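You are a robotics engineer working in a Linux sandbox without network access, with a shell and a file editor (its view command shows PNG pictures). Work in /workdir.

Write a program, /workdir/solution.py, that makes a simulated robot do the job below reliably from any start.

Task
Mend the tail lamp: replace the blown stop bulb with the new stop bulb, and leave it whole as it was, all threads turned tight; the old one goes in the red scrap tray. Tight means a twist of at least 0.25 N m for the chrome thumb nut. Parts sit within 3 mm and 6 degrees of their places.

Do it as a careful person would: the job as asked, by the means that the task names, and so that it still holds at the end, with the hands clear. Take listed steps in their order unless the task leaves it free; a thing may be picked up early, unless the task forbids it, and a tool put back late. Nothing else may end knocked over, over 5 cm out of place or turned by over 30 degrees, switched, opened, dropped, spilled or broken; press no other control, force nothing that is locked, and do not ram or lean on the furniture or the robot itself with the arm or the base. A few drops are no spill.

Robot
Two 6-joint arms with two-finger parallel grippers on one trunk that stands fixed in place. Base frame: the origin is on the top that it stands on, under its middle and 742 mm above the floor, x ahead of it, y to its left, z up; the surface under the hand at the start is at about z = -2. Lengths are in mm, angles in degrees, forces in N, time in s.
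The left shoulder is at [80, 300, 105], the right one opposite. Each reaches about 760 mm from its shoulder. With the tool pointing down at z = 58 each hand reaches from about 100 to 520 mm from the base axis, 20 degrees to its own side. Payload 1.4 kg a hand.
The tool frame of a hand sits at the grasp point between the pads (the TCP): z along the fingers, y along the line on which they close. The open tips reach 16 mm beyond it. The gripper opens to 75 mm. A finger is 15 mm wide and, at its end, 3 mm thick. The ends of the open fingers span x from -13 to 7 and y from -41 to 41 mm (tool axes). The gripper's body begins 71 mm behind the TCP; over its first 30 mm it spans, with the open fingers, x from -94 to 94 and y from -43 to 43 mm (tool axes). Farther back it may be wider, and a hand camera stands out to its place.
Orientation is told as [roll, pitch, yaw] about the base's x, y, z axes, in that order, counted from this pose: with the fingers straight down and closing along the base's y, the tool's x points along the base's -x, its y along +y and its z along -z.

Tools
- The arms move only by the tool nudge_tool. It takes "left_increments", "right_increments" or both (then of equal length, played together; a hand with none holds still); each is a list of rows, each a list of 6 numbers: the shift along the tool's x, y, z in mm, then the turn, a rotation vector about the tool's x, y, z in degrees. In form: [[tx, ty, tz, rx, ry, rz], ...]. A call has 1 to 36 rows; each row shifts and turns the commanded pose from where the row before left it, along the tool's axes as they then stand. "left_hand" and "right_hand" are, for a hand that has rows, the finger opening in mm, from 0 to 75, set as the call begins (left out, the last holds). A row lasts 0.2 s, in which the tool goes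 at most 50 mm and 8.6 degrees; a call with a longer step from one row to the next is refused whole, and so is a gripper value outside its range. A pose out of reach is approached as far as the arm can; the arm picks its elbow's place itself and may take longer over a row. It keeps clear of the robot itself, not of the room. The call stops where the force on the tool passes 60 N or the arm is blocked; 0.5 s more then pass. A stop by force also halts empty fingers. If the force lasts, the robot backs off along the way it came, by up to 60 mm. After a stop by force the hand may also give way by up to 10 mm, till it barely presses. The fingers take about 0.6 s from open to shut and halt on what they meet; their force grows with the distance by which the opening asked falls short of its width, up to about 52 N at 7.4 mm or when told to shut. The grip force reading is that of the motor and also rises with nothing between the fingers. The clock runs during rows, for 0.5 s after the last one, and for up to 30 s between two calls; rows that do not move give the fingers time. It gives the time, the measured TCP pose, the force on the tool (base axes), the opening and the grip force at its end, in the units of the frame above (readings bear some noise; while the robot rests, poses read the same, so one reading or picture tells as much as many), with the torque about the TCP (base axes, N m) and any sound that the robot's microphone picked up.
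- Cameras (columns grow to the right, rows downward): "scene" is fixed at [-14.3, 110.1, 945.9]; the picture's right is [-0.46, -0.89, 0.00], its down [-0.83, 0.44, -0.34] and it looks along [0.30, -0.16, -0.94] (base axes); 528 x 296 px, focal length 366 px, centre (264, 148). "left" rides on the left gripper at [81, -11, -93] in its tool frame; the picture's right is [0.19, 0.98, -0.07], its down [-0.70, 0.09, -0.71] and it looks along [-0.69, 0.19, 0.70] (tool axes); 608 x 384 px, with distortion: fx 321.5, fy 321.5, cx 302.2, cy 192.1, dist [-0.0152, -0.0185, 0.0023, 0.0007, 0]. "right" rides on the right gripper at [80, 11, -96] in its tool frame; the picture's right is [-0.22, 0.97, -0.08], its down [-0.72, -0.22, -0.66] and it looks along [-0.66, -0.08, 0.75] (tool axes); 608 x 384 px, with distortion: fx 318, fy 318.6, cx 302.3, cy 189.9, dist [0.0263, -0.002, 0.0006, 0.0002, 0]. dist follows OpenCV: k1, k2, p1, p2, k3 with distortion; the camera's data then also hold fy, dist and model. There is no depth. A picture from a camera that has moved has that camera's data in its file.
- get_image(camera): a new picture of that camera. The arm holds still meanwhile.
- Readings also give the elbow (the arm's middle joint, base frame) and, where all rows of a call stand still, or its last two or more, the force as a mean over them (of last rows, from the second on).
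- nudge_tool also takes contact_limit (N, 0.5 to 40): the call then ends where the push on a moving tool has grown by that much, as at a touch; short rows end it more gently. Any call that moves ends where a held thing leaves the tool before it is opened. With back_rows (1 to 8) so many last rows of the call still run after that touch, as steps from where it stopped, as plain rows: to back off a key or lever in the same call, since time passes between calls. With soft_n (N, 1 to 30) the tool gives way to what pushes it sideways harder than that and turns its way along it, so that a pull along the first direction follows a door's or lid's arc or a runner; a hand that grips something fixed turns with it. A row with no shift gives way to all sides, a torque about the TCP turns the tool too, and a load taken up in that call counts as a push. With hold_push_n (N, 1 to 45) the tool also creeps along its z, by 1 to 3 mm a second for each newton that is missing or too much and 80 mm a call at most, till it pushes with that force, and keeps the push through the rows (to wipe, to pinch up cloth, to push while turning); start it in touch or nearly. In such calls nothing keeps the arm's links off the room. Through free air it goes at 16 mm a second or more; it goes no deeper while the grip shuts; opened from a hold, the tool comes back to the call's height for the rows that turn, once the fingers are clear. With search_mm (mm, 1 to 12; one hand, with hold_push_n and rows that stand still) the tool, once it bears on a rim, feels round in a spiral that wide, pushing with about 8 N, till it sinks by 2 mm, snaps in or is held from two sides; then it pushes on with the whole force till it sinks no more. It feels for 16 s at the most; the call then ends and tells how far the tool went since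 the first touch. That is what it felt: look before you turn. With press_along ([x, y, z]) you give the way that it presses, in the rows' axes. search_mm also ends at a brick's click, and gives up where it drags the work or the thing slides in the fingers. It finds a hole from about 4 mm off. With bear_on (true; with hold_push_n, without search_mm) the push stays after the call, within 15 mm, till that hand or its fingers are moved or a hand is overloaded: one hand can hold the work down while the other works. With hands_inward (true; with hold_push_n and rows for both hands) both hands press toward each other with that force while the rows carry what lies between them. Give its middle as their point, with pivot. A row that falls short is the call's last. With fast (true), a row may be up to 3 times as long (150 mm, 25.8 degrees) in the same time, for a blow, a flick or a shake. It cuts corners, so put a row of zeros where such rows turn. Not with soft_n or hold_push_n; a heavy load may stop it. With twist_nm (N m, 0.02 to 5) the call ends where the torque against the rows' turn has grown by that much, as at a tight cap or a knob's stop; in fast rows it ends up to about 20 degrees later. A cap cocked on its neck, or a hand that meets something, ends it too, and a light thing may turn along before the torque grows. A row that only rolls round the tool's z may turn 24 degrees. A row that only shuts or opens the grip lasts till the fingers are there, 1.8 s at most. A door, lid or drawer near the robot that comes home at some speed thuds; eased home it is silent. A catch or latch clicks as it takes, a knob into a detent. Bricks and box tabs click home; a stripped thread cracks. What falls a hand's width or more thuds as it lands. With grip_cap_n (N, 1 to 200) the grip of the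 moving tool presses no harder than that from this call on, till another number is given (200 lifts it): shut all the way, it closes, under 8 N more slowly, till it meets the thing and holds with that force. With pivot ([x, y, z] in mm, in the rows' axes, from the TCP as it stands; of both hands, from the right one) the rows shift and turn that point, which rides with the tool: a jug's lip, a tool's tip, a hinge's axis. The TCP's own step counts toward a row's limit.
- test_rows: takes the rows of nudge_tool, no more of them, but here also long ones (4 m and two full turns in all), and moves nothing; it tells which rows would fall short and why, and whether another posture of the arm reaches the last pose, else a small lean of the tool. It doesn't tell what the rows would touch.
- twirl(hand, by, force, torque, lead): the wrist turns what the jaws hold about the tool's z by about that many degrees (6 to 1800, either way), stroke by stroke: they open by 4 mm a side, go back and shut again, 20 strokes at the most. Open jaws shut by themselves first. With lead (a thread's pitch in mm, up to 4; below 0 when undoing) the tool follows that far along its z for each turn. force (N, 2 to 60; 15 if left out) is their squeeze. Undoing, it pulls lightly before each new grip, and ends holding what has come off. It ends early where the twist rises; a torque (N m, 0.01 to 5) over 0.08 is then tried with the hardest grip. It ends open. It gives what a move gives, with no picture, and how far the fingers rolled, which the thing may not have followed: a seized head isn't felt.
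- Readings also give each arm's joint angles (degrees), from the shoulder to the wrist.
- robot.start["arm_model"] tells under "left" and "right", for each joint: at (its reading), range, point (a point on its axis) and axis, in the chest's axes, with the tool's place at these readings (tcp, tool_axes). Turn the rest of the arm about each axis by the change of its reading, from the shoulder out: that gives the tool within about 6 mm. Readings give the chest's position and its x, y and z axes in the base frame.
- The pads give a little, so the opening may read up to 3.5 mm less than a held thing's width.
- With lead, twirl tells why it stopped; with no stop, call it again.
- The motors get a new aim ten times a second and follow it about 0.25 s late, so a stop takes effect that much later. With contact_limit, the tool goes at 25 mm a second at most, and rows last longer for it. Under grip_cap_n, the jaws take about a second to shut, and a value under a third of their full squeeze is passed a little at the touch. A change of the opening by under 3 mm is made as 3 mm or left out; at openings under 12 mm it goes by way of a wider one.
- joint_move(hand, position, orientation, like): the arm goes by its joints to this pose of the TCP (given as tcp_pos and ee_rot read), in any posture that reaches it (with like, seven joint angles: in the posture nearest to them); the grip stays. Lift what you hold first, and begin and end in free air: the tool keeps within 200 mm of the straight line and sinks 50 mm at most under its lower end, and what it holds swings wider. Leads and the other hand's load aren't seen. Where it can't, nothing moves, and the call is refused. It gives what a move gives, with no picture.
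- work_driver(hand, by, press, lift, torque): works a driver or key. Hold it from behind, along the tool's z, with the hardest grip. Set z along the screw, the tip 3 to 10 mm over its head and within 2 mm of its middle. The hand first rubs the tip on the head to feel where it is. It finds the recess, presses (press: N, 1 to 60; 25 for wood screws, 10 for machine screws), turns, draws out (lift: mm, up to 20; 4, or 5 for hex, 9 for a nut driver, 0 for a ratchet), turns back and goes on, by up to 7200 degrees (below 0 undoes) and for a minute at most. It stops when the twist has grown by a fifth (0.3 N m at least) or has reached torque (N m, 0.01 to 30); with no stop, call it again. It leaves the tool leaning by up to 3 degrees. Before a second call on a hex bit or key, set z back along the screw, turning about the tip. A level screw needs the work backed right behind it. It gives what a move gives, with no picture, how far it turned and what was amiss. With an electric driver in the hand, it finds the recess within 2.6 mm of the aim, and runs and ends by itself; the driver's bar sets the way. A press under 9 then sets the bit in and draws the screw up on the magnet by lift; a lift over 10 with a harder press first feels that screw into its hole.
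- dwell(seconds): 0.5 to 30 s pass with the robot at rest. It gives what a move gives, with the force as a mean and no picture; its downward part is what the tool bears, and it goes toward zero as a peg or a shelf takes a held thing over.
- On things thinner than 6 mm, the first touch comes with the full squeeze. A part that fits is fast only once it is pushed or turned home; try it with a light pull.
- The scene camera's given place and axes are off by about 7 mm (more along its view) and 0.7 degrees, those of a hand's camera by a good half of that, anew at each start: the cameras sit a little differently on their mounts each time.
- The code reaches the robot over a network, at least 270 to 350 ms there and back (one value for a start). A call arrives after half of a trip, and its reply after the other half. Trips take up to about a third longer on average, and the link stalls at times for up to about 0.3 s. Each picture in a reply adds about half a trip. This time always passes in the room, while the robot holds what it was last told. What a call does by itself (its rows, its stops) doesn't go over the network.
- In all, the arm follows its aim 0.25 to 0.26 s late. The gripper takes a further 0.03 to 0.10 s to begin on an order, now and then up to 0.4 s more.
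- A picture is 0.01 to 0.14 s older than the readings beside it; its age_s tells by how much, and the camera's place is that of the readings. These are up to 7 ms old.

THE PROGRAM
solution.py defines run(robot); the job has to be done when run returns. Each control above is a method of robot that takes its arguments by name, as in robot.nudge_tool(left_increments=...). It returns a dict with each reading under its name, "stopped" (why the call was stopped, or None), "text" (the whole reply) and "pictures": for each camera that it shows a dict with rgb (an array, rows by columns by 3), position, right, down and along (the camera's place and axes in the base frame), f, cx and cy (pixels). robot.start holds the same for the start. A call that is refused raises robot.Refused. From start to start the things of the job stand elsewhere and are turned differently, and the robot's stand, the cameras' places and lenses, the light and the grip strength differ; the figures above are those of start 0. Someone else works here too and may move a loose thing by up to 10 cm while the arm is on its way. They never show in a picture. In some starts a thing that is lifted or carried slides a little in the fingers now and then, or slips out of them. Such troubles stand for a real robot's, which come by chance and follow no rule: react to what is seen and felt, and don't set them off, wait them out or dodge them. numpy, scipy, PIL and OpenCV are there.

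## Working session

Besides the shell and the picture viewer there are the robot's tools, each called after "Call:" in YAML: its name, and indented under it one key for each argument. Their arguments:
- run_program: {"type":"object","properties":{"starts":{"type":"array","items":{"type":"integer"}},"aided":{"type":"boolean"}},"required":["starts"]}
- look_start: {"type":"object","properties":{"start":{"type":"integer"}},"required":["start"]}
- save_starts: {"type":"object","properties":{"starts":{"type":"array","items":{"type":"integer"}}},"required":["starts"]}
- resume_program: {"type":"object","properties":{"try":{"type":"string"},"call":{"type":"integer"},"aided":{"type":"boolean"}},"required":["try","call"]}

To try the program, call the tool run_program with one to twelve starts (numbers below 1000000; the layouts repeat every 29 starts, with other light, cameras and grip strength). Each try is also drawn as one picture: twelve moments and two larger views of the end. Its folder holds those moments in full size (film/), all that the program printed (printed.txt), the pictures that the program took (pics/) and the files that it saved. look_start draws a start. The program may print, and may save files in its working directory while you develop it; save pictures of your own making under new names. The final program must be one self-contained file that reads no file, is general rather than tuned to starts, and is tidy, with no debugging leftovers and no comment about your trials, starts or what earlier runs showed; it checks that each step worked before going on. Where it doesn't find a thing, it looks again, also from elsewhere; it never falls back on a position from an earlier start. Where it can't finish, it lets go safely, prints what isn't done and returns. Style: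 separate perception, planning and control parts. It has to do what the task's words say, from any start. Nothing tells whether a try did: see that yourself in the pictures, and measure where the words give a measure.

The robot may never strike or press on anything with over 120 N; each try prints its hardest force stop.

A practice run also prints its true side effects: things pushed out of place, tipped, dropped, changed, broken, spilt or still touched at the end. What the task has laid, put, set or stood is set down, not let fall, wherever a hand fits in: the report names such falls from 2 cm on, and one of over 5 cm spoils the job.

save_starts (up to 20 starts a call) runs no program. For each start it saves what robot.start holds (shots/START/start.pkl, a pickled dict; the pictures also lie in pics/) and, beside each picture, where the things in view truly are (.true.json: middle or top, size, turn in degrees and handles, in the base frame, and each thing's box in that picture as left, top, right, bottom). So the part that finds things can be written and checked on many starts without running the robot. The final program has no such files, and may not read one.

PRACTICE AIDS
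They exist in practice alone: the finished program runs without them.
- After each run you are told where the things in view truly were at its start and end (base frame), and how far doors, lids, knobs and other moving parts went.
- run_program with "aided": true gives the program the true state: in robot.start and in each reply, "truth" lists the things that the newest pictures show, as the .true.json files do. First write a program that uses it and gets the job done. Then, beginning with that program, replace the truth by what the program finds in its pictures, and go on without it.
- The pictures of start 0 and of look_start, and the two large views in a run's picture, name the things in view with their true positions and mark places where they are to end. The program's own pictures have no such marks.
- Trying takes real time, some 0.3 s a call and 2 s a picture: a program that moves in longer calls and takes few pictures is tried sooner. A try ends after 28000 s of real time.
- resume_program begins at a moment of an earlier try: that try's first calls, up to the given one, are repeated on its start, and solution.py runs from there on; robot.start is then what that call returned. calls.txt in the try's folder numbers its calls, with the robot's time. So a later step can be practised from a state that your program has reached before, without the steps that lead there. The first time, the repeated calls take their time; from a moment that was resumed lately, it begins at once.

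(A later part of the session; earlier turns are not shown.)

View /workdir/dev/m.png

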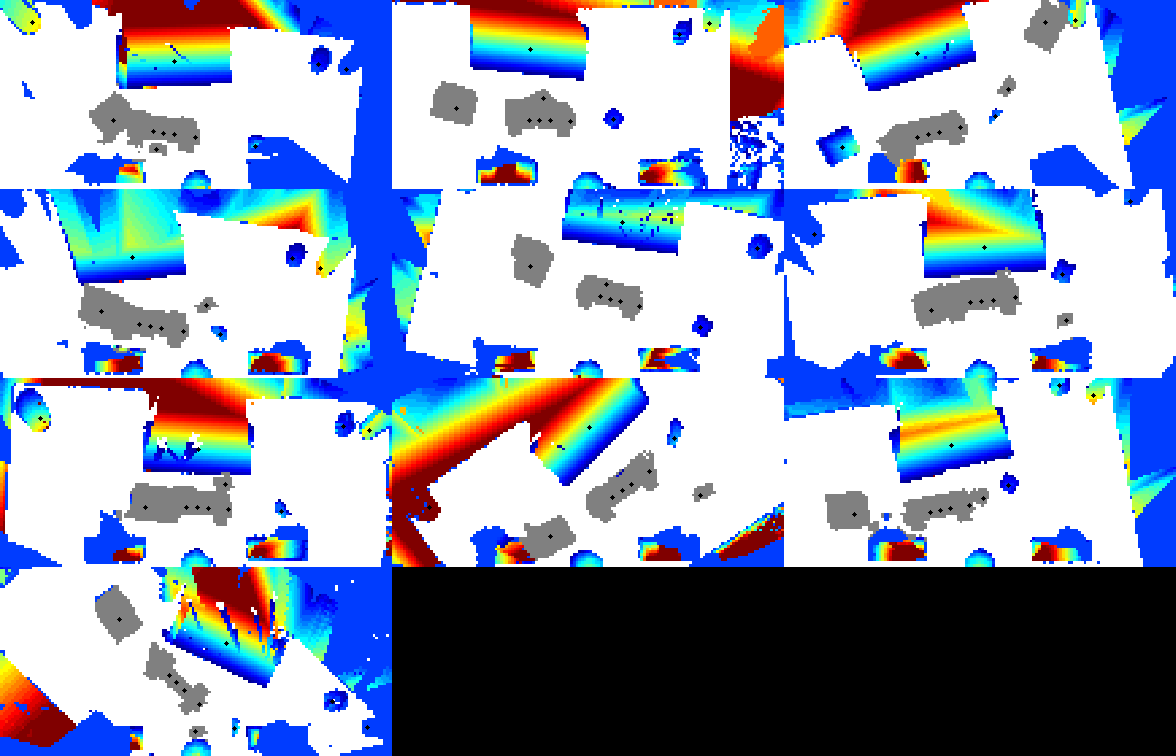

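```bash
cd /workdir && wc -l src/*.py dev/*.py && cat src/10_geometry.py src/20_shape.py
```

```text
    98 src/10_geometry.py
   270 src/20_shape.py
   201 src/30_parts.py
   148 src/40_calibration.py
   214 src/45_view.py
   132 src/70_control.py
     7 dev/a1.py
     6 dev/a2.py
    11 dev/a3.py
    81 dev/ba.py
    36 dev/base.py
    42 dev/base2.py
    32 dev/e1.py
    11 dev/e10.py
    29 dev/e2.py
    25 dev/e3.py
    18 dev/e4.py
    19 dev/e5.py
    18 dev/e6.py
    11 dev/e7.py
    20 dev/e8.py
     6 dev/e9.py
    24 dev/f1.py
    20 dev/f2.py
    25 dev/f3.py
    16 dev/fr.py
    20 dev/k1.py
    15 dev/k2.py
    26 dev/kin.py
    19 dev/l1.py
    31 dev/l2.py
    21 dev/l3.py
    25 dev/l4.py
    18 dev/lg.py
    23 dev/m1.py
    26 dev/m2.py
    14 dev/mont.py
    13 dev/p1.py
    22 dev/p2.py
    19 dev/p3.py
    29 dev/rec.py
    96 dev/sf.py
    18 dev/sv.py
    14 dev/v.py
    63 dev/x.py
  2032 total
import itertools

import cv2
import numpy as np
from scipy import ndimage
from scipy.spatial import ConvexHull
from scipy.spatial.transform import Rotation


# ======================================================================
# Geometry: poses are 4 x 4 matrices, lengths in mm, angles in degrees
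# ======================================================================

X, Y, Z = np.eye(3)


def pose(axes=np.eye(3), origin=(0, 0, 0)):
    result = np.eye(4)
    result[:3, :3] = axes
    result[:3, 3] = origin
    return result


def shift(x=0.0, y=0.0, z=0.0):
    return pose(origin=(x, y, z))


def cross_matrix(v):
    return np.array([[0, -v[2], v[1]], [v[2], 0, -v[0]], [-v[1], v[0], 0]])


def turn(axis, angle):
    k, a = cross_matrix(axis), np.radians(angle)
    return pose(np.eye(3) + np.sin(a) * k + (1 - np.cos(a)) * k @ k)


def inverse(p):
    return pose(p[:3, :3].T, -p[:3, :3].T @ p[:3, 3])


def apply(p, points):
    return np.asarray(points, float) @ p[:3, :3].T + p[:3, 3]


def unit(v):
    return v / np.maximum(np.linalg.norm(v, axis=-1, keepdims=True), 1e-12)


def from_step(step):
    """The pose made of a shift step[:3] and a rotation vector step[3:]."""
    spin = np.asarray(step[3:], float)
    result = turn(unit(spin), np.linalg.norm(spin))
    result[:3, 3] = step[:3]
    return result


def step_between(a, b):
    """The shift and rotation vector, in the axes of pose a, that lead to pose b."""
    m = inverse(a) @ b
    return np.r_[m[:3, 3], Rotation.from_matrix(m[:3, :3]).as_rotvec(degrees=True)]


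def heading(v):
    return np.degrees(np.arctan2(v[1], v[0]))


def wrap(angle, period=360.0):
    return (angle + period / 2) % period - period / 2


def angle_between(a, b):
    return np.degrees(np.arccos(np.clip(unit(a) @ unit(b), -1, 1)))


def flat_pose(x, y, z, yaw):
    return shift(x, y, z) @ turn(Z, yaw)


def raised(p, height):
    return shift(z=height) @ p


def distance(a, b):
    """How far two poses are apart, seen from above."""
    return np.linalg.norm(a[:2, 3] - b[:2, 3])


def ramp(value, low, high):
    return np.clip((value - low) / (high - low), 0, 1)


def spread_about(frame, sigmas):
    """The spread of a thing's pose if it may shift and turn so much in a frame given in its own axes."""
    carry = np.kron(np.eye(2), frame[:3, :3])
    carry[:3, 3:] = np.radians(cross_matrix(frame[:3, 3]) @ frame[:3, :3])
    return carry * sigmas


# ======================================================================
# Perception: shapes, and how they are fitted to the edges in a picture
# ======================================================================

class Shape:
    """Convex solids and drawn lines; tells which edges are seen from where.

    Each edge holds its two ends and the normals of the faces beside it.
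    """

    def __init__(self, edges=np.zeros((0, 4, 3)), sharp=np.zeros(0, bool), solids=()):
        self.edges, self.sharp, self.solids = edges, sharp, list(solids)

    @classmethod
    def solid(cls, *corners, crease=50):
        points = np.vstack(corners).astype(float)
        hull = ConvexHull(points)
        normals = hull.equations[:, :3]
        edges = np.array([[*points[np.delete(hull.simplices[i], k)], normals[i], normals[j]]
                          for i, beside in enumerate(hull.neighbors) for k, j in enumerate(beside)
                          if j > i and normals[i] @ normals[j] < 0.99999])
        sharp = (edges[:, 2] * edges[:, 3]).sum(1) < np.cos(np.radians(crease))
        return cls(edges, sharp, [np.unique(hull.equations.round(5), axis=0)])

    @classmethod
    def line(cls, points, facing=Z, closed=True):
        points = np.asarray(points, float)
        pairs = zip(points, np.roll(points, -1, axis=0)) if closed else zip(points, points[1:])
        edges = np.array([[a, b, facing, facing] for a, b in pairs])
        return cls(edges, np.ones(len(edges), bool))

    def __add__(self, other):
        return Shape(np.vstack([self.edges, other.edges]), np.r_[self.sharp, other.sharp],
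                     self.solids + other.solids)

    def blank(self):
        """The same bulk, hiding what is behind it, without edges of its own."""
        return Shape(solids=self.solids)

    def at(self, place):
        edges = self.edges @ place[:3, :3].T
        edges[:, :2] += place[:3, 3]
        return Shape(edges, self.sharp, [planes @ inverse(place) for planes in self.solids])

    def sized(self, factor):
        return Shape(self.edges * [[factor], [factor], [1], [1]], self.sharp,
                     [planes * [1, 1, 1, factor] for planes in self.solids])

    def hides(self, points, eye, slack=0.15):
        hidden = np.zeros(len(points), bool)
        for planes in self.solids:
            start = points @ planes[:, :3].T + planes[:, 3] + slack
            slope = planes[:, :3] @ eye + planes[:, 3] + slack - start
            crossing = -start / np.where(np.abs(slope) < 1e-9, 1e-9, slope)
            enter = np.where(slope <= -1e-9, crossing, 0).max(1).clip(0, None)
            leave = np.where(slope > -1e-9, crossing, 1).min(1).clip(None, 1)
            hidden |= enter < leave
        return hidden

    def contour(self, eye):
        """The ends of the edges that show as outline or crease, hidden or not."""
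        front = ((eye - self.edges[:, :1]) * self.edges[:, 2:]).sum(2) > 0
        return self.edges[(front[:, 0] != front[:, 1]) | (front.all(1) & self.sharp), :2]

    def outline(self, eye, spacing=0.011):
        """Visible points on the contour, about spacing radians apart, and their tangents."""
        ends = self.contour(eye)
        rays = unit(ends - eye)
        spans = np.linalg.norm(rays[:, 0] - rays[:, 1], axis=1)
        marks = np.arange(spacing / 2, spans.sum(), spacing)
        total = np.cumsum(spans)
        index = np.minimum(np.searchsorted(total, marks), len(spans) - 1)
        along = ends[index, 1] - ends[index, 0]
        points = ends[index, 1] - along * ((total[index] - marks) / spans[index])[:, None]
        seen = ~self.hides(points, eye)
        return points[seen], unit(along[seen])


class Picture:
    """One camera picture: its optics, its colours and its edges."""

    DIRECTIONS = 12

    def __init__(self, data):
        self.rgb = np.ascontiguousarray(data["rgb"]).astype(np.float32)
        self.size = np.array(self.rgb.shape[1::-1])
        self.focal = np.array([data["f"], data.get("fy", data["f"])], float)
        self.centre = np.array([data["cx"], data["cy"]], float) - 0.5
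        self.dist = np.array(data.get("dist", np.zeros(5)), float)
        u, _, vt = np.linalg.svd(np.array([data["right"], data["down"], data["along"]]).T)
        self.stated = pose(u @ vt, data["position"])
        self.tone = cv2.GaussianBlur(np.log(self.rgb + 30), (0, 0), 0.7)
        self.slopes = [cv2.Scharr(self.tone, -1, *order, scale=1 / 32) for order in ((1, 0), (0, 1))]
        self.grain = float(min(np.median(np.linalg.norm(s, axis=2)) for s in self.slopes))
        self._nearness = None

    def project(self, points):
        """Pixels of points given in the camera's axes."""
        flat = (points[..., :2] / np.maximum(points[..., 2:], 1)).clip(-1.6, 1.6)
        x, y = flat[..., 0], flat[..., 1]
        k1, k2, p1, p2, k3 = self.dist
        r2 = np.minimum(x * x + y * y, 2.6)
        gain = 1 + r2 * (k1 + r2 * (k2 + r2 * k3))
        bent = np.stack([x * gain + 2 * p1 * x * y + p2 * (r2 + 2 * x * x),
                         y * gain + 2 * p2 * x * y + p1 * (r2 + 2 * y * y)], -1)
        return bent * self.focal + self.centre

    def rays(self, pixels):
        """Unit rays, in the camera's axes, through pixels."""
        bent = (np.asarray(pixels, float).reshape(-1, 1, 2) - self.centre) / self.focal
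        flat = cv2.undistortPoints(bent, np.eye(3), self.dist)[:, 0]
        return unit(np.c_[flat, np.ones(len(flat))])

    def shows(self, points, border=3):
        pixels = self.project(points)
        return ((pixels > border) & (pixels < self.size - 1 - border)).all(-1) & (points[..., 2] > 15)

    @staticmethod
    def sample(image, pixels):
        grid = np.atleast_3d(pixels.T).T if pixels.ndim < 3 else pixels
        values = cv2.remap(image, np.ascontiguousarray(grid, np.float32), None, cv2.INTER_LINEAR,
                           borderMode=cv2.BORDER_REPLICATE)
        return values.reshape(pixels.shape[:-1] + image.shape[2:])

    def clarity(self, strength):
        """From 0 for an edge lost in the grain to 1 for a plain one."""
        excess = np.maximum(strength - 1.3 * self.grain, 0)
        return excess / (excess + self.grain + 0.006)

    def nearness(self):
        """For a wide and a narrow reach and each direction: how near a clear edge is."""
        if self._nearness is None:
            wide, narrow = [], []
            dx, dy = np.meshgrid(np.arange(-4, 5), np.arange(-4, 5))
            for a in np.arange(self.DIRECTIONS) * np.pi / self.DIRECTIONS:
                c, s = float(np.cos(a)), float(np.sin(a))
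                kernel = np.exp(-(dx * c + dy * s) ** 2 / 0.5 - (dy * c - dx * s) ** 2 / 7).astype(np.float32)
                gx, gy = (cv2.filter2D(slope, -1, kernel / kernel.sum()) for slope in self.slopes)
                across = np.sqrt(np.square(gx * c + gy * s) @ np.ones(3, np.float32))
                along = np.sqrt(np.square(gy * c - gx * s) @ np.ones(3, np.float32))
                beside = [cv2.warpAffine(across, np.float32([[1, 0, k * c], [0, 1, k * s]]), tuple(self.size))
                          for k in (-1, 1)]
                near = self.clarity(across) * ((across >= np.maximum(*beside)) & (across > 2.2 * along))
                narrow.append(cv2.GaussianBlur(cv2.dilate(near, np.ones((3, 3))), (0, 0), 0.9))
                for _ in range(6):
                    near = np.maximum(near, 0.8 * cv2.dilate(near, np.ones((3, 3))))
                wide.append(near)
            self._nearness = np.array([wide, narrow], np.float16)
        return self._nearness

    def edges_across(self, pixels, normals, reach):
        """Offset along each normal to the likeliest edge within reach, and its clarity."""
        steps = np.arange(-reach - 0.5, reach + 0.75, 0.5)
        tangents = normals @ [[0, 1], [-1, 0]]
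        line = pixels[:, None] + steps[:, None] * normals[:, None]
        gx, gy = (sum(self.sample(slope, line + k * tangents[:, None]) for k in (-1.4, 0, 1.4)) / 3
                  for slope in self.slopes)
        across, along = (np.linalg.norm(gx * v[:, 0, None, None] + gy * v[:, 1, None, None], axis=2)
                         for v in (normals, tangents))
        across = cv2.GaussianBlur(across, (3, 1), 0)
        before, here, after = across[:, :-2], across[:, 1:-1], across[:, 2:]
        clarity = self.clarity(here) * ((here > before) & (here >= after) & (here > 1.5 * along[:, 1:-1]))
        offsets = steps[1:-1] + (0.25 * (after - before) / np.maximum(2 * here - before - after, 1e-9)).clip(-1, 1)
        best = np.arange(len(pixels)), (clarity * np.exp(-(offsets / reach) ** 2)).argmax(1)
        return offsets[best], clarity[best]


class Trace:
    """A shape's visible outline in a picture, and how it moves with the shape's pose."""

    def __init__(self, picture, shape, place, screen):
        points, tangents = shape.outline(inverse(place)[:3, 3])
        seen = apply(place, points)
        keep = picture.shows(seen) & ~screen.hides(seen, np.zeros(3))
        self.points, tangents, seen = points[keep], tangents[keep], seen[keep]
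        self.pixels = picture.project(seen)
        by_axis = np.stack([picture.project(seen + 0.01 * axis) - self.pixels for axis in place[:3, :3].T], 2) * 100
        self.normals = unit(np.einsum("nij,nj->ni", by_axis, tangents)) @ [[0, 1], [-1, 0]]
        self.motion = np.concatenate([by_axis, np.radians(np.cross(self.points[:, None], by_axis))], 2)


class Fit:
    """The pose of a shape in the camera's axes that lays its outline on the picture's edges.

    The pose is guess @ from_step(spread @ u), where u has unit variance beforehand.
    screen is what else, in the camera's axes, may hide the shape.
    """

    EDGE_SIGMA = 0.8

    def __init__(self, picture, shape, guess, spread, screen=Shape(), tries=4):
        self.picture, self.shape, self.guess, self.spread, self.screen = picture, shape, guess, spread, screen
        self.place, self.merit, self.match, self.count, self.strain = guess, -np.inf, 0.0, 0, 0.0
        self.information = np.zeros((6, 6))
        for seed in self._seeds(tries):
            self._refine(seed)

    def _seeds(self, tries):
        """Rough poses from a random search that narrows round by round."""
        trace = Trace(self.picture, self.shape, self.guess, self.screen)
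        count = len(trace.pixels)
        if count < 8:
            return []
        seeds = [np.zeros(self.spread.shape[1])]
        some = slice(None, None, 1 + count // 220)
        pixels, motion = trace.pixels[some], trace.motion[some] @ self.spread
        metric = np.einsum("nij,nik->jk", motion, motion) / len(pixels)
        if np.trace(metric) < 1.5 ** 2 or not tries:
            return seeds
        angles = np.arctan2(trace.normals[some, 1], trace.normals[some, 0])
        direction = np.round(angles * Picture.DIRECTIONS / np.pi).astype(int) % Picture.DIRECTIONS
        rng = np.random.default_rng(0)
        best = np.array(seeds)
        for level, reach, keep in ((0, 1e3, 60), (0, 4, 40), (0, 2.5, 30), (1, 1.5, 16), (1, 0.8, tries)):
            scatter = np.linalg.cholesky(np.linalg.inv(metric / reach ** 2 + np.eye(len(metric)) / 1.5))
            trials = np.vstack([best, np.repeat(best, 4000 // len(best), axis=0)])
            trials[len(best):] += rng.normal(size=trials[len(best):].shape) @ scatter.T
            moved = pixels + (trials @ motion.reshape(-1, len(metric)).T).reshape(len(trials), -1, 2)
            moved = (moved + 0.5).astype(int).clip(0, self.picture.size - 1)
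            scores = self.picture.nearness()[level][direction, moved[..., 1], moved[..., 0]].mean(1, dtype=float)
            scores -= 0.003 * (trials ** 2).sum(1)
            best = []
            while len(best) < keep and scores.max() > -np.inf:
                best.append(trials[scores.argmax()])
                apart = trials - best[-1]
                scores[((apart @ metric) * apart).sum(1) < 2.0 ** 2] = -np.inf
            best = np.array(best)
        return seeds + list(best)

    def _refine(self, u):
        for reach in (3.5, 3, 2.5, 2, 2, 1.5, 1.5, 1.5):
            trace = Trace(self.picture, self.shape, self.guess @ from_step(self.spread @ u), self.screen)
            if len(trace.pixels) < 8:
                return
            offsets, clarity = self.picture.edges_across(trace.pixels, trace.normals, reach)
            weights = clarity ** 2 / (1 + (offsets / (0.4 * reach)) ** 2) / self.EDGE_SIGMA ** 2
            rows = np.einsum("ni,nij->nj", trace.normals, trace.motion)
            information = rows.T @ (rows * weights[:, None])
            u = u + np.linalg.solve(self.spread.T @ information @ self.spread + np.eye(len(u)),
                                    self.spread.T @ rows.T @ (weights * offsets) - u)
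        support = clarity * np.exp(-(offsets / 1.2) ** 2)
        merit = support.sum() / (len(support) + 10) - 0.002 * u @ u
        if merit > self.merit:
            self.place, self.information = self.guess @ from_step(self.spread @ u), information
            self.merit, self.match, self.count = merit, support.mean(), len(support)
            self.strain = np.linalg.norm(u)


def ring(radius, z=0.0, x=0.0, y=0.0, corners=24, phase=0.0):
    a = np.radians(phase) + np.arange(corners) * 2 * np.pi / corners
    return np.c_[x + radius * np.cos(a), y + radius * np.sin(a), np.full(corners, z)]


def oblong(half_x, half_y, z=0.0, radius=0.0):
    """A level rectangle round the z axis, its corners rounded with that radius."""
    arc = np.radians(np.linspace(0, 90, 6 if radius else 1))
    return np.array([[sx * (half_x - radius) + radius * np.cos(a + k * np.pi / 2),
                      sy * (half_y - radius) + radius * np.sin(a + k * np.pi / 2), z]
                     for k, (sx, sy) in enumerate([(1, 1), (-1, 1), (-1, -1), (1, -1)]) for a in arc])


def block(half_x, half_y, low, high, radius=0.0):
    return Shape.solid(oblong(half_x, half_y, low, radius), oblong(half_x, half_y, high, radius))


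def lathed(*profile, **options):
    """A convex solid of revolution through the (radius, z) pairs."""
    return Shape.solid(*(ring(radius, z) for radius, z in profile), **options)
```

```bash
cd /workdir && cat src/30_parts.py src/40_calibration.py
```

```text
# ======================================================================
# Perception: what the things look like. The lamp's make is always the same, but its
# size varies, so all its measures are multiplied by one factor that is found by sight.
# ======================================================================

FINGERS_DOWN = pose(np.diag([-1.0, 1.0, -1.0]))
FINGER_OUTLINE = np.array([[7.21, 16.33, -35], [7.09, 7.21, -12.97], [6.97, 2.41, 13.84], [6.97, -0.32, 13.84],
                           [-3.77, -0.32, 13.93], [-16.63, -0.26, 0], [-34.83, 1.0, -20], [-50.22, 2.05, -37]])


def finger_outline(opening):
    """The edges of both fingers that a hand camera sees, in the tool's axes."""
    one = FINGER_OUTLINE + [0, opening / 2, 0]
    return Shape.line(one, X, closed=False) + Shape.line(one * [1, -1, 1], X, closed=False)


def hand_bulk(opening, pad=0.9):
    """The fingers and the gripper's body as a screen, in the tool's axes."""
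    def section(z, back, thick):
        return [[x, y + opening / 2, z] for x in (back - pad, 7.2 + pad) for y in (-0.3 - pad, thick + pad)]
    sections = [section(14 + pad, -4, 2.4), section(-13, -29, 7.2), section(-56, -76, 26), section(-72, -94, 26)]
    bulk = Shape.solid(oblong(56, 70, -62) - 38 * X, oblong(56, 70, -75) - 38 * X)
    for side in (1, -1):
        for a, b in zip(sections, sections[1:]):
            bulk += Shape.solid(np.array(a + b) * [1, side, 1])
    return bulk.blank()


def lattice(xs, ys, zs):
    return np.array(list(itertools.product(xs, ys, zs)), float)


class Housing:
    """What is bolted to the bench. Its frame lies on the bench under its middle, x toward the red lens."""

    STUD_X, SOCKET_X, PLATE_TOP, STUD_TOP = 115.0, 39.65, 49.5, 70.0

    def __init__(self, size):
        shape = block(124.7, 24.15, 43, self.PLATE_TOP, 16) + Shape.line(ring(16.95, self.PLATE_TOP, self.SOCKET_X))
        boxes = [[(-125, -24, 0), (125, 24, self.PLATE_TOP)]]
        for end in (1, -1):
            foot = Shape.line(oblong(19.9, 54.75, 3.2)) + block(13, 21, 0, 45).blank()
            foot += Shape.line(ring(5, 7.5, y=41.7)) + Shape.line(ring(5, 7.5, y=-41.7))
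            stud = Shape.line(ring(11.1, 52.5)) + lathed((2.8, 52.5), (2.8, self.STUD_TOP))
            rib = block(2.75, 17, self.PLATE_TOP, 54.7)
            for piece, x, half_x, half_y, top in ((foot, end * 89.3, 20, 55, 4),
                                                  (stud, end * self.STUD_X, 3, 3, self.STUD_TOP),
                                                  (rib, self.SOCKET_X + end * 29.9, 3, 17, 55)):
                shape += piece.at(shift(x))
                boxes.append([(x - half_x, -half_y, 0), (x + half_x, half_y, top)])
        self.shape, self.boxes = shape.sized(size), np.array(boxes) * size


class Part:
    """A loose thing. Its frame lies in the middle of its underside.

    BOX holds it. INSIDE are points within it, and AROUND points beside which the bench shows.
    It looks alike in WAYS turns about z, and is searched for in steps of YAW_STEP.
    The fingers take it across WIDTH with the force SQUEEZE, GRIP_HEIGHT above its underside,
    after opening by ROOM more. RISE above its seat, it is clear of the lamp.
    """

    WAYS, YAW_STEP, HUE, ROOM = 2, 6, None, 16.0

    def __init__(self, name, size, seat=None):
        self.name, self.size, self.seat = name, size, seat
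        self.shape = self.outline().sized(size)
        self.box, self.inside, self.around = (size * np.array(v) for v in (self.BOX, self.INSIDE, self.AROUND))
        self.pose, self.seated, self.in_hand = seat, seat is not None, None

    @property
    def width(self):
        return self.WIDTH * self.size

    @property
    def opening(self):
        return min(self.width + self.ROOM, 75.0)

    def bulk(self, margin=0.0):
        return Shape.solid(lattice(*(self.box + [[-margin], [margin]]).T)).blank()

    def lying(self):
        """Its pose at rest on the point of the bench under it."""
        return np.eye(4)

    def settings(self):
        """Poses in which it can be let go on a point of the bench, each with a cost."""
        return [(self.lying(), 0.0)]

    def alike(self, place):
        return [place @ turn(Z, 360 * k / self.WAYS) for k in range(self.WAYS)]

    def grasps(self):
        """Poses of the tool in its frame, each with a cost and whether it can be seated so."""
        return [(shift(z=self.GRIP_HEIGHT) @ FINGERS_DOWN, 0.0, True)]


class Nut(Part):
    BOX = (-12.4, -12.4, 0), (12.4, 12.4, 14.9)
    INSIDE = np.vstack([[0, 0, 8], ring(8.5, 14.9, corners=10), ring(6, 6, corners=6)])
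    AROUND = ring(24, 7.5, corners=16)
    WAYS, YAW_STEP = 12, 360
    WIDTH, SQUEEZE, GRIP_HEIGHT, ROOM, RISE = 24.8, 30.0, 19.0, 14.0, 30.0

    def outline(self):
        return lathed((12.4, 0), (12.1, 14.9)) + Shape.line(ring(3.04, 14.9)) + Shape.line(ring(3.04), -Z)


class Surround(Part):
    BOX = (-130, -28.85, 0), (130, 28.85, 9)
    INSIDE = np.vstack([lattice([100, 86, 120, -86, -100, -120], [0, -17, 17], [9]),
                        lattice([-60, -20, 20, 60], [-26, 26], [5])])
    AROUND = np.vstack([lattice([-65, -40, 0, 40, 65], [-10, 10], [5]), lattice([-143, 143], [-12, 12], [5]),
                        lattice([-110, -60, 0, 60, 110], [-41, 41], [5])])
    YAW_STEP = 3
    WIDTH, SQUEEZE, GRIP_HEIGHT, RISE = 57.7, 40.0, 17.0, 44.0

    def outline(self):
        holes = [Shape.line(ring(3.6, 9, end * Housing.STUD_X)) for end in (1, -1)]
        return sum(holes, block(130, 28.85, 0, 9, 20) + Shape.line(oblong(77.45, 23.4, 9)))


class RedLens(Part):
    BOX = (-38.6, -24.5, 0), (38.6, 24.5, 37.45)
    INSIDE = lattice([0, -29, 29], [0, -16, 16], [18, 4, 33])
    AROUND = np.vstack([lattice([-62, 62], [-15, 0, 15], [18]), lattice([-28, -10, 10, 28], [-48, 48], [18])])
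    HUE = 0, 20, 0.5
    WIDTH, SQUEEZE, GRIP_HEIGHT, ROOM, RISE = 45.0, 20.0, 26.0, 20.0, 42.0

    def outline(self):
        dome = Shape.solid(oblong(36.5, 23.35, 0, 7.1), oblong(36, 21.9, 32.7, 7.1), oblong(32.9, 19, 37.45, 5.1),
                           crease=100)
        return dome + Shape.line(oblong(38.6, 25.9, 0.7, 2.7))


class AmberLens(RedLens):
    HUE = 31, 12, 0.6


class Bulb(Part):
    """Its frame lies in the middle of its glass, z away from its cap."""

    GLASS, CAP, LENGTH, LYING_TILT = 11.9, 7.37, 31.5, 81.0
    BOX = (-10, -10, -LENGTH), (10, 10, 10)
    INSIDE = np.vstack([lattice([0], [0, -6, 6], [0, -6, 6]), lattice([0], [-3, 3], [-15, -19, -23, -26, -28])])
    AROUND = np.vstack([lattice([0], [-22, 22], [-8, 3]), lattice([0], [-16, 16], [-30, -21, 16]),
                        lattice([0], [-6, 6], [-42, 22])])
    WAYS, YAW_STEP = 24, 10
    WIDTH, SQUEEZE, ROOM, RISE = 23.8, 24.0, 13.0, 32.0

    def outline(self):
        angles = np.radians(np.arange(-30, 90, 15))
        glass = lathed((7.25, -13.9), *zip(self.GLASS * np.cos(angles), self.GLASS * np.sin(angles)), crease=89)
        return glass + lathed((9.5, -11.3), (9.5, -14.4)) + lathed((self.CAP, -14.4), (self.CAP, -self.LENGTH))

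    def lying(self):
        return shift(z=self.GLASS * self.size) @ turn(Y, self.LYING_TILT)

    def settings(self):
        leaning = [(shift(z=self.size * (self.LENGTH * np.cos(a) + self.CAP * np.sin(a))) @ turn(Y, np.degrees(a)),
                    8 - 4 * a) for a in np.radians([45, 32, 20])]
        return super().settings() + leaning

    def alike(self, place):
        return super().alike(place) if place[2, 2] > 0.98 else [place]

    def grasps(self):
        """From above, or slanting so that a lying bulb can be stood up, or askew to get at it in a corner."""
        grasps = [(turn(Z, flip) @ shift(z=5.5) @ FINGERS_DOWN, 0.0, True) for flip in (0, 180)]
        for slant, roll, skew, flip in itertools.product((48, 53, 58, 68, 81, 96, 111), (0, 15, -15), (0, 20, -20),
                                                         (0, 180)):
            grasp = turn(Z, roll) @ turn(Y, -slant) @ turn(Z, flip + skew) @ shift(z=7 + abs(roll) / 6)
            seats = slant < 60 and not (roll or skew or flip)
            cost = abs(slant - 53) / 20 if seats else abs(slant - 81) / 30 + abs(roll) / 5 + abs(skew) / 10
            grasps.append((grasp @ FINGERS_DOWN, cost, seats))
        return grasps


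class Tray(Part):
    FLOOR = 4.0
    BOX = (-58, -48, 0), (58, 48, 26)
    INSIDE = lattice([0, -42, -21, 21, 42], [0, -33, 33], [20])
    AROUND = np.vstack([lattice([-76, 76], [-25, 0, 25], [12]), lattice([-36, -12, 12, 36], [-65, 65], [12])])
    HUE = 0, 18, 0.3

    def outline(self):
        return Shape()


def lamp_parts(lamp, size):
    """The parts of the whole lamp in their seats, by name."""
    seats = {"red-side nut": (Nut, Housing.STUD_X, 61.7), "amber-side nut": (Nut, -Housing.STUD_X, 61.7),
             "surround": (Surround, 0, 52.7), "blown bulb": (Bulb, Housing.SOCKET_X, 65.5),
             "red lens": (RedLens, Housing.SOCKET_X, 49.6), "amber lens": (AmberLens, -Housing.SOCKET_X, 49.6)}
    return {name: kind(name, size, lamp @ shift(x * size, 0, z * size)) for name, (kind, x, z) in seats.items()}


def whole_lamp(size):
    return sum((part.shape.at(part.seat) for part in lamp_parts(np.eye(4), size).values()), Housing(size).shape)


# ======================================================================
# Perception: where the hands truly are
# ======================================================================

SIDES = ("right", "left")


class Linkage:
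    """One arm's kinematics, with the errors between its motors and its fingertips."""

    LINKS = np.array([264.04, 252.2, 74.0])
    ELBOW_BEND = 13.77
    SHOULDER_OUT = 20.0
    TCP = np.array([44.0, 0.0, 166.3])
    LOW = np.array([-148.0, -88, 2, -88, 2, -118])
    HIGH = np.array([173.0, 118, 175, 88, 178, 118])
    # Likely size of the errors: joint zeros, sag of three joints, the foot's place, the tool's place.
    SPREAD = np.array([1.5, 1.8, 1.8, 2.2, 1.8, 3.2, 0.1, 0.25, 0.6,
                       2, 2, 2, 0.3, 0.3, 0.01, 0.8, 0.5, 0.8, 0.2, 0.2, 0.2])

    def __init__(self, side, errors=np.zeros(len(SPREAD)), stand=np.eye(4)):
        self.side, self.errors = side, errors
        self.sense = 1 if side == "right" else -1
        self.foot = stand @ shift(60, -300 * self.sense, 105) @ from_step(errors[9:15])
        self.tool = FINGERS_DOWN @ shift(*self.TCP) @ from_step(errors[15:])

    def leans(self, q):
        return np.radians(np.cumsum(q[1:4]) - [0, self.ELBOW_BEND, 0])

    def deviation(self, q):
        loads = np.cumsum((np.sin(self.leans(q)) * [9, 6, 1.2] - [0, 6, 0])[::-1])[::-1]
        return self.errors[:6] + np.r_[0, self.errors[6:9] * loads, 0, 0]

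    def tool_pose(self, q):
        q = q + self.deviation(q)
        leans = self.leans(q)
        wrist = shift(self.SHOULDER_OUT + self.LINKS @ np.sin(leans), 0, self.LINKS @ np.cos(leans))
        return (self.foot @ turn(Z, self.sense * q[0]) @ wrist @ turn(Y, q[1:4].sum() - 180)
                @ turn(X, self.sense * (90 - q[4])) @ turn(Z, -self.sense * q[5]) @ self.tool)

    def joints_for(self, tool):
        """The joint readings at that pose; they leave the joints' range if it is out of reach."""
        wrist = inverse(self.foot) @ tool @ inverse(self.tool)
        swing = heading(wrist[:3, 3])
        m = turn(Z, -swing) @ wrist
        lean = np.pi + np.arctan2(m[0, 2], m[2, 2])
        upper, fore, last = self.LINKS
        out, up = m[0, 3] - self.SHOULDER_OUT - last * np.sin(lean), m[2, 3] - last * np.cos(lean)
        bend = np.arccos(np.clip((out ** 2 + up ** 2 - upper ** 2 - fore ** 2) / (2 * upper * fore), -1, 1))
        shoulder = np.degrees(np.arctan2(out, up) - np.arctan2(fore * np.sin(bend), upper + fore * np.cos(bend)))
        elbow = np.degrees(bend) + self.ELBOW_BEND if bend > 0.25 else -90.0
        true = np.array([self.sense * swing, shoulder, elbow, np.degrees(lean) - shoulder - elbow,
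                         90 + self.sense * np.degrees(np.arcsin(np.clip(m[1, 2], -1, 1))),
                         -self.sense * np.degrees(np.arctan2(m[1, 0], m[1, 1]))])
        return true - self.deviation(true - self.deviation(true))

    def leeway(self, q):
        """How far the joints are from the ends of their ranges."""
        return min((q - self.LOW).min(), (self.HIGH - q).min())


def camera_mount(picture, tool, opening):
    """A hand camera's pose in the tool's axes, from where it sees the fingers."""
    stated = inverse(tool) @ picture.stated
    spread = spread_about(stated, [2.4, 2.4, 5, 0.25, 0.25, 0.25])
    return inverse(Fit(picture, finger_outline(opening), inverse(stated), spread).place)


class Sighting:
    """The lamp as one hand camera saw it at given joint readings."""

    PLAY = np.array([0.7, 0.7, 0.5, 0.2, 0.2, 0.2])

    def __init__(self, side, q, in_tool, information, size):
        self.side, self.q, self.in_tool, self.size = side, q, in_tool, size
        carry = spread_about(inverse(in_tool), np.ones(6))
        information = carry.T @ information @ carry
        self.weight = np.linalg.solve(np.eye(6) + information * self.PLAY ** 2, information)
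        self.linear = None


class Calibration:
    """Both arms' errors and the lamp's size, from all sightings of the lamp.

    The bench frame, in which all places are told, lies near the robot's base frame but is tied to
    the lamp, with z = 0 on the bench. stand is the base frame in it.
    """

    def __init__(self, mounts, lamp, size):
        self.mounts, self.sightings = mounts, []
        self.lamp = shift(z=-lamp[2, 3]) @ lamp
        self.mean = np.r_[np.zeros(2 * len(Linkage.SPREAD)), lamp[:3, 3], heading(lamp[:3, 0]), size]
        self.spread = np.r_[Linkage.SPREAD, Linkage.SPREAD, 15, 15, 4, 4, 0.05]
        self.state, self.covariance = np.zeros(len(self.mean)), np.eye(len(self.mean))
        self.linkages, self.stand, self.size = self._unpack(self.state)

    def _unpack(self, state):
        values = self.mean + self.spread * state
        stand = self.lamp @ inverse(flat_pose(*values[-5:-1]))
        linkages = {side: Linkage(side, errors, stand) for side, errors in zip(SIDES, values[:-5].reshape(2, -1))}
        return linkages, stand, values[-1]

    def _lamp_in_camera(self, model, side, q, size):
        """Where a lamp of that size would be to look as the model has it."""
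        linkages, _, true_size = model
        place = inverse(linkages[side].tool_pose(q) @ self.mounts[side]) @ self.lamp
        place[:3, 3] *= size / true_size
        return place

    def _miss(self, model, sighting):
        """The step from the tool's pose by the model to its pose by the sighting."""
        expected = self.mounts[sighting.side] @ self._lamp_in_camera(model, sighting.side, sighting.q, sighting.size)
        return step_between(inverse(expected), inverse(sighting.in_tool))

    def _neighbours(self):
        return [self._unpack(self.state + 1e-3 * axis) for axis in np.eye(len(self.state))]

    def expect(self, side, q):
        """The lamp's likely pose in a hand camera's axes and the spread of that pose."""
        place, *others = (self._lamp_in_camera(model, side, q, self.size)
                          for model in [self._unpack(self.state)] + self._neighbours())
        slopes = np.array([step_between(place, other) for other in others]).T * 1e3
        doubt = 1.5 * slopes @ self.covariance @ slopes.T + np.diag([1.5] * 3 + [0.5] * 3) ** 2
        return place, np.linalg.cholesky(doubt)

    def add(self, side, q, fit):
        """Takes a fit of the lamp in; returns the tool's present play, as a step in its axes."""
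        new = Sighting(side, q, self.mounts[side] @ fit.place, fit.information, self.size)
        self.sightings.append(new)
        for turn_number in range(4):
            model, neighbours = self._unpack(self.state), None
            normal, pull = np.eye(len(self.state)), -self.state
            for sighting in self.sightings:
                if sighting.linear is None or np.abs(sighting.linear[0] - self.state).max() > 0.4:
                    neighbours = neighbours or self._neighbours()
                    miss = self._miss(model, sighting)
                    slopes = np.array([self._miss(other, sighting) - miss for other in neighbours]).T * 1e3
                    sighting.linear = self.state, miss, slopes
                state, miss, slopes = sighting.linear
                miss = miss + slopes @ (self.state - state)
                weight = sighting.weight / (1 + miss @ sighting.weight @ miss / 20 if turn_number else 1)
                normal, pull = normal + slopes.T @ weight @ slopes, pull - slopes.T @ weight @ miss
            self.covariance = np.linalg.inv(normal)
            self.state = self.state + self.covariance @ pull
        model = self.linkages, self.stand, self.size = self._unpack(self.state)
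        return Sighting.PLAY ** 2 * (new.weight @ self._miss(model, new))
```

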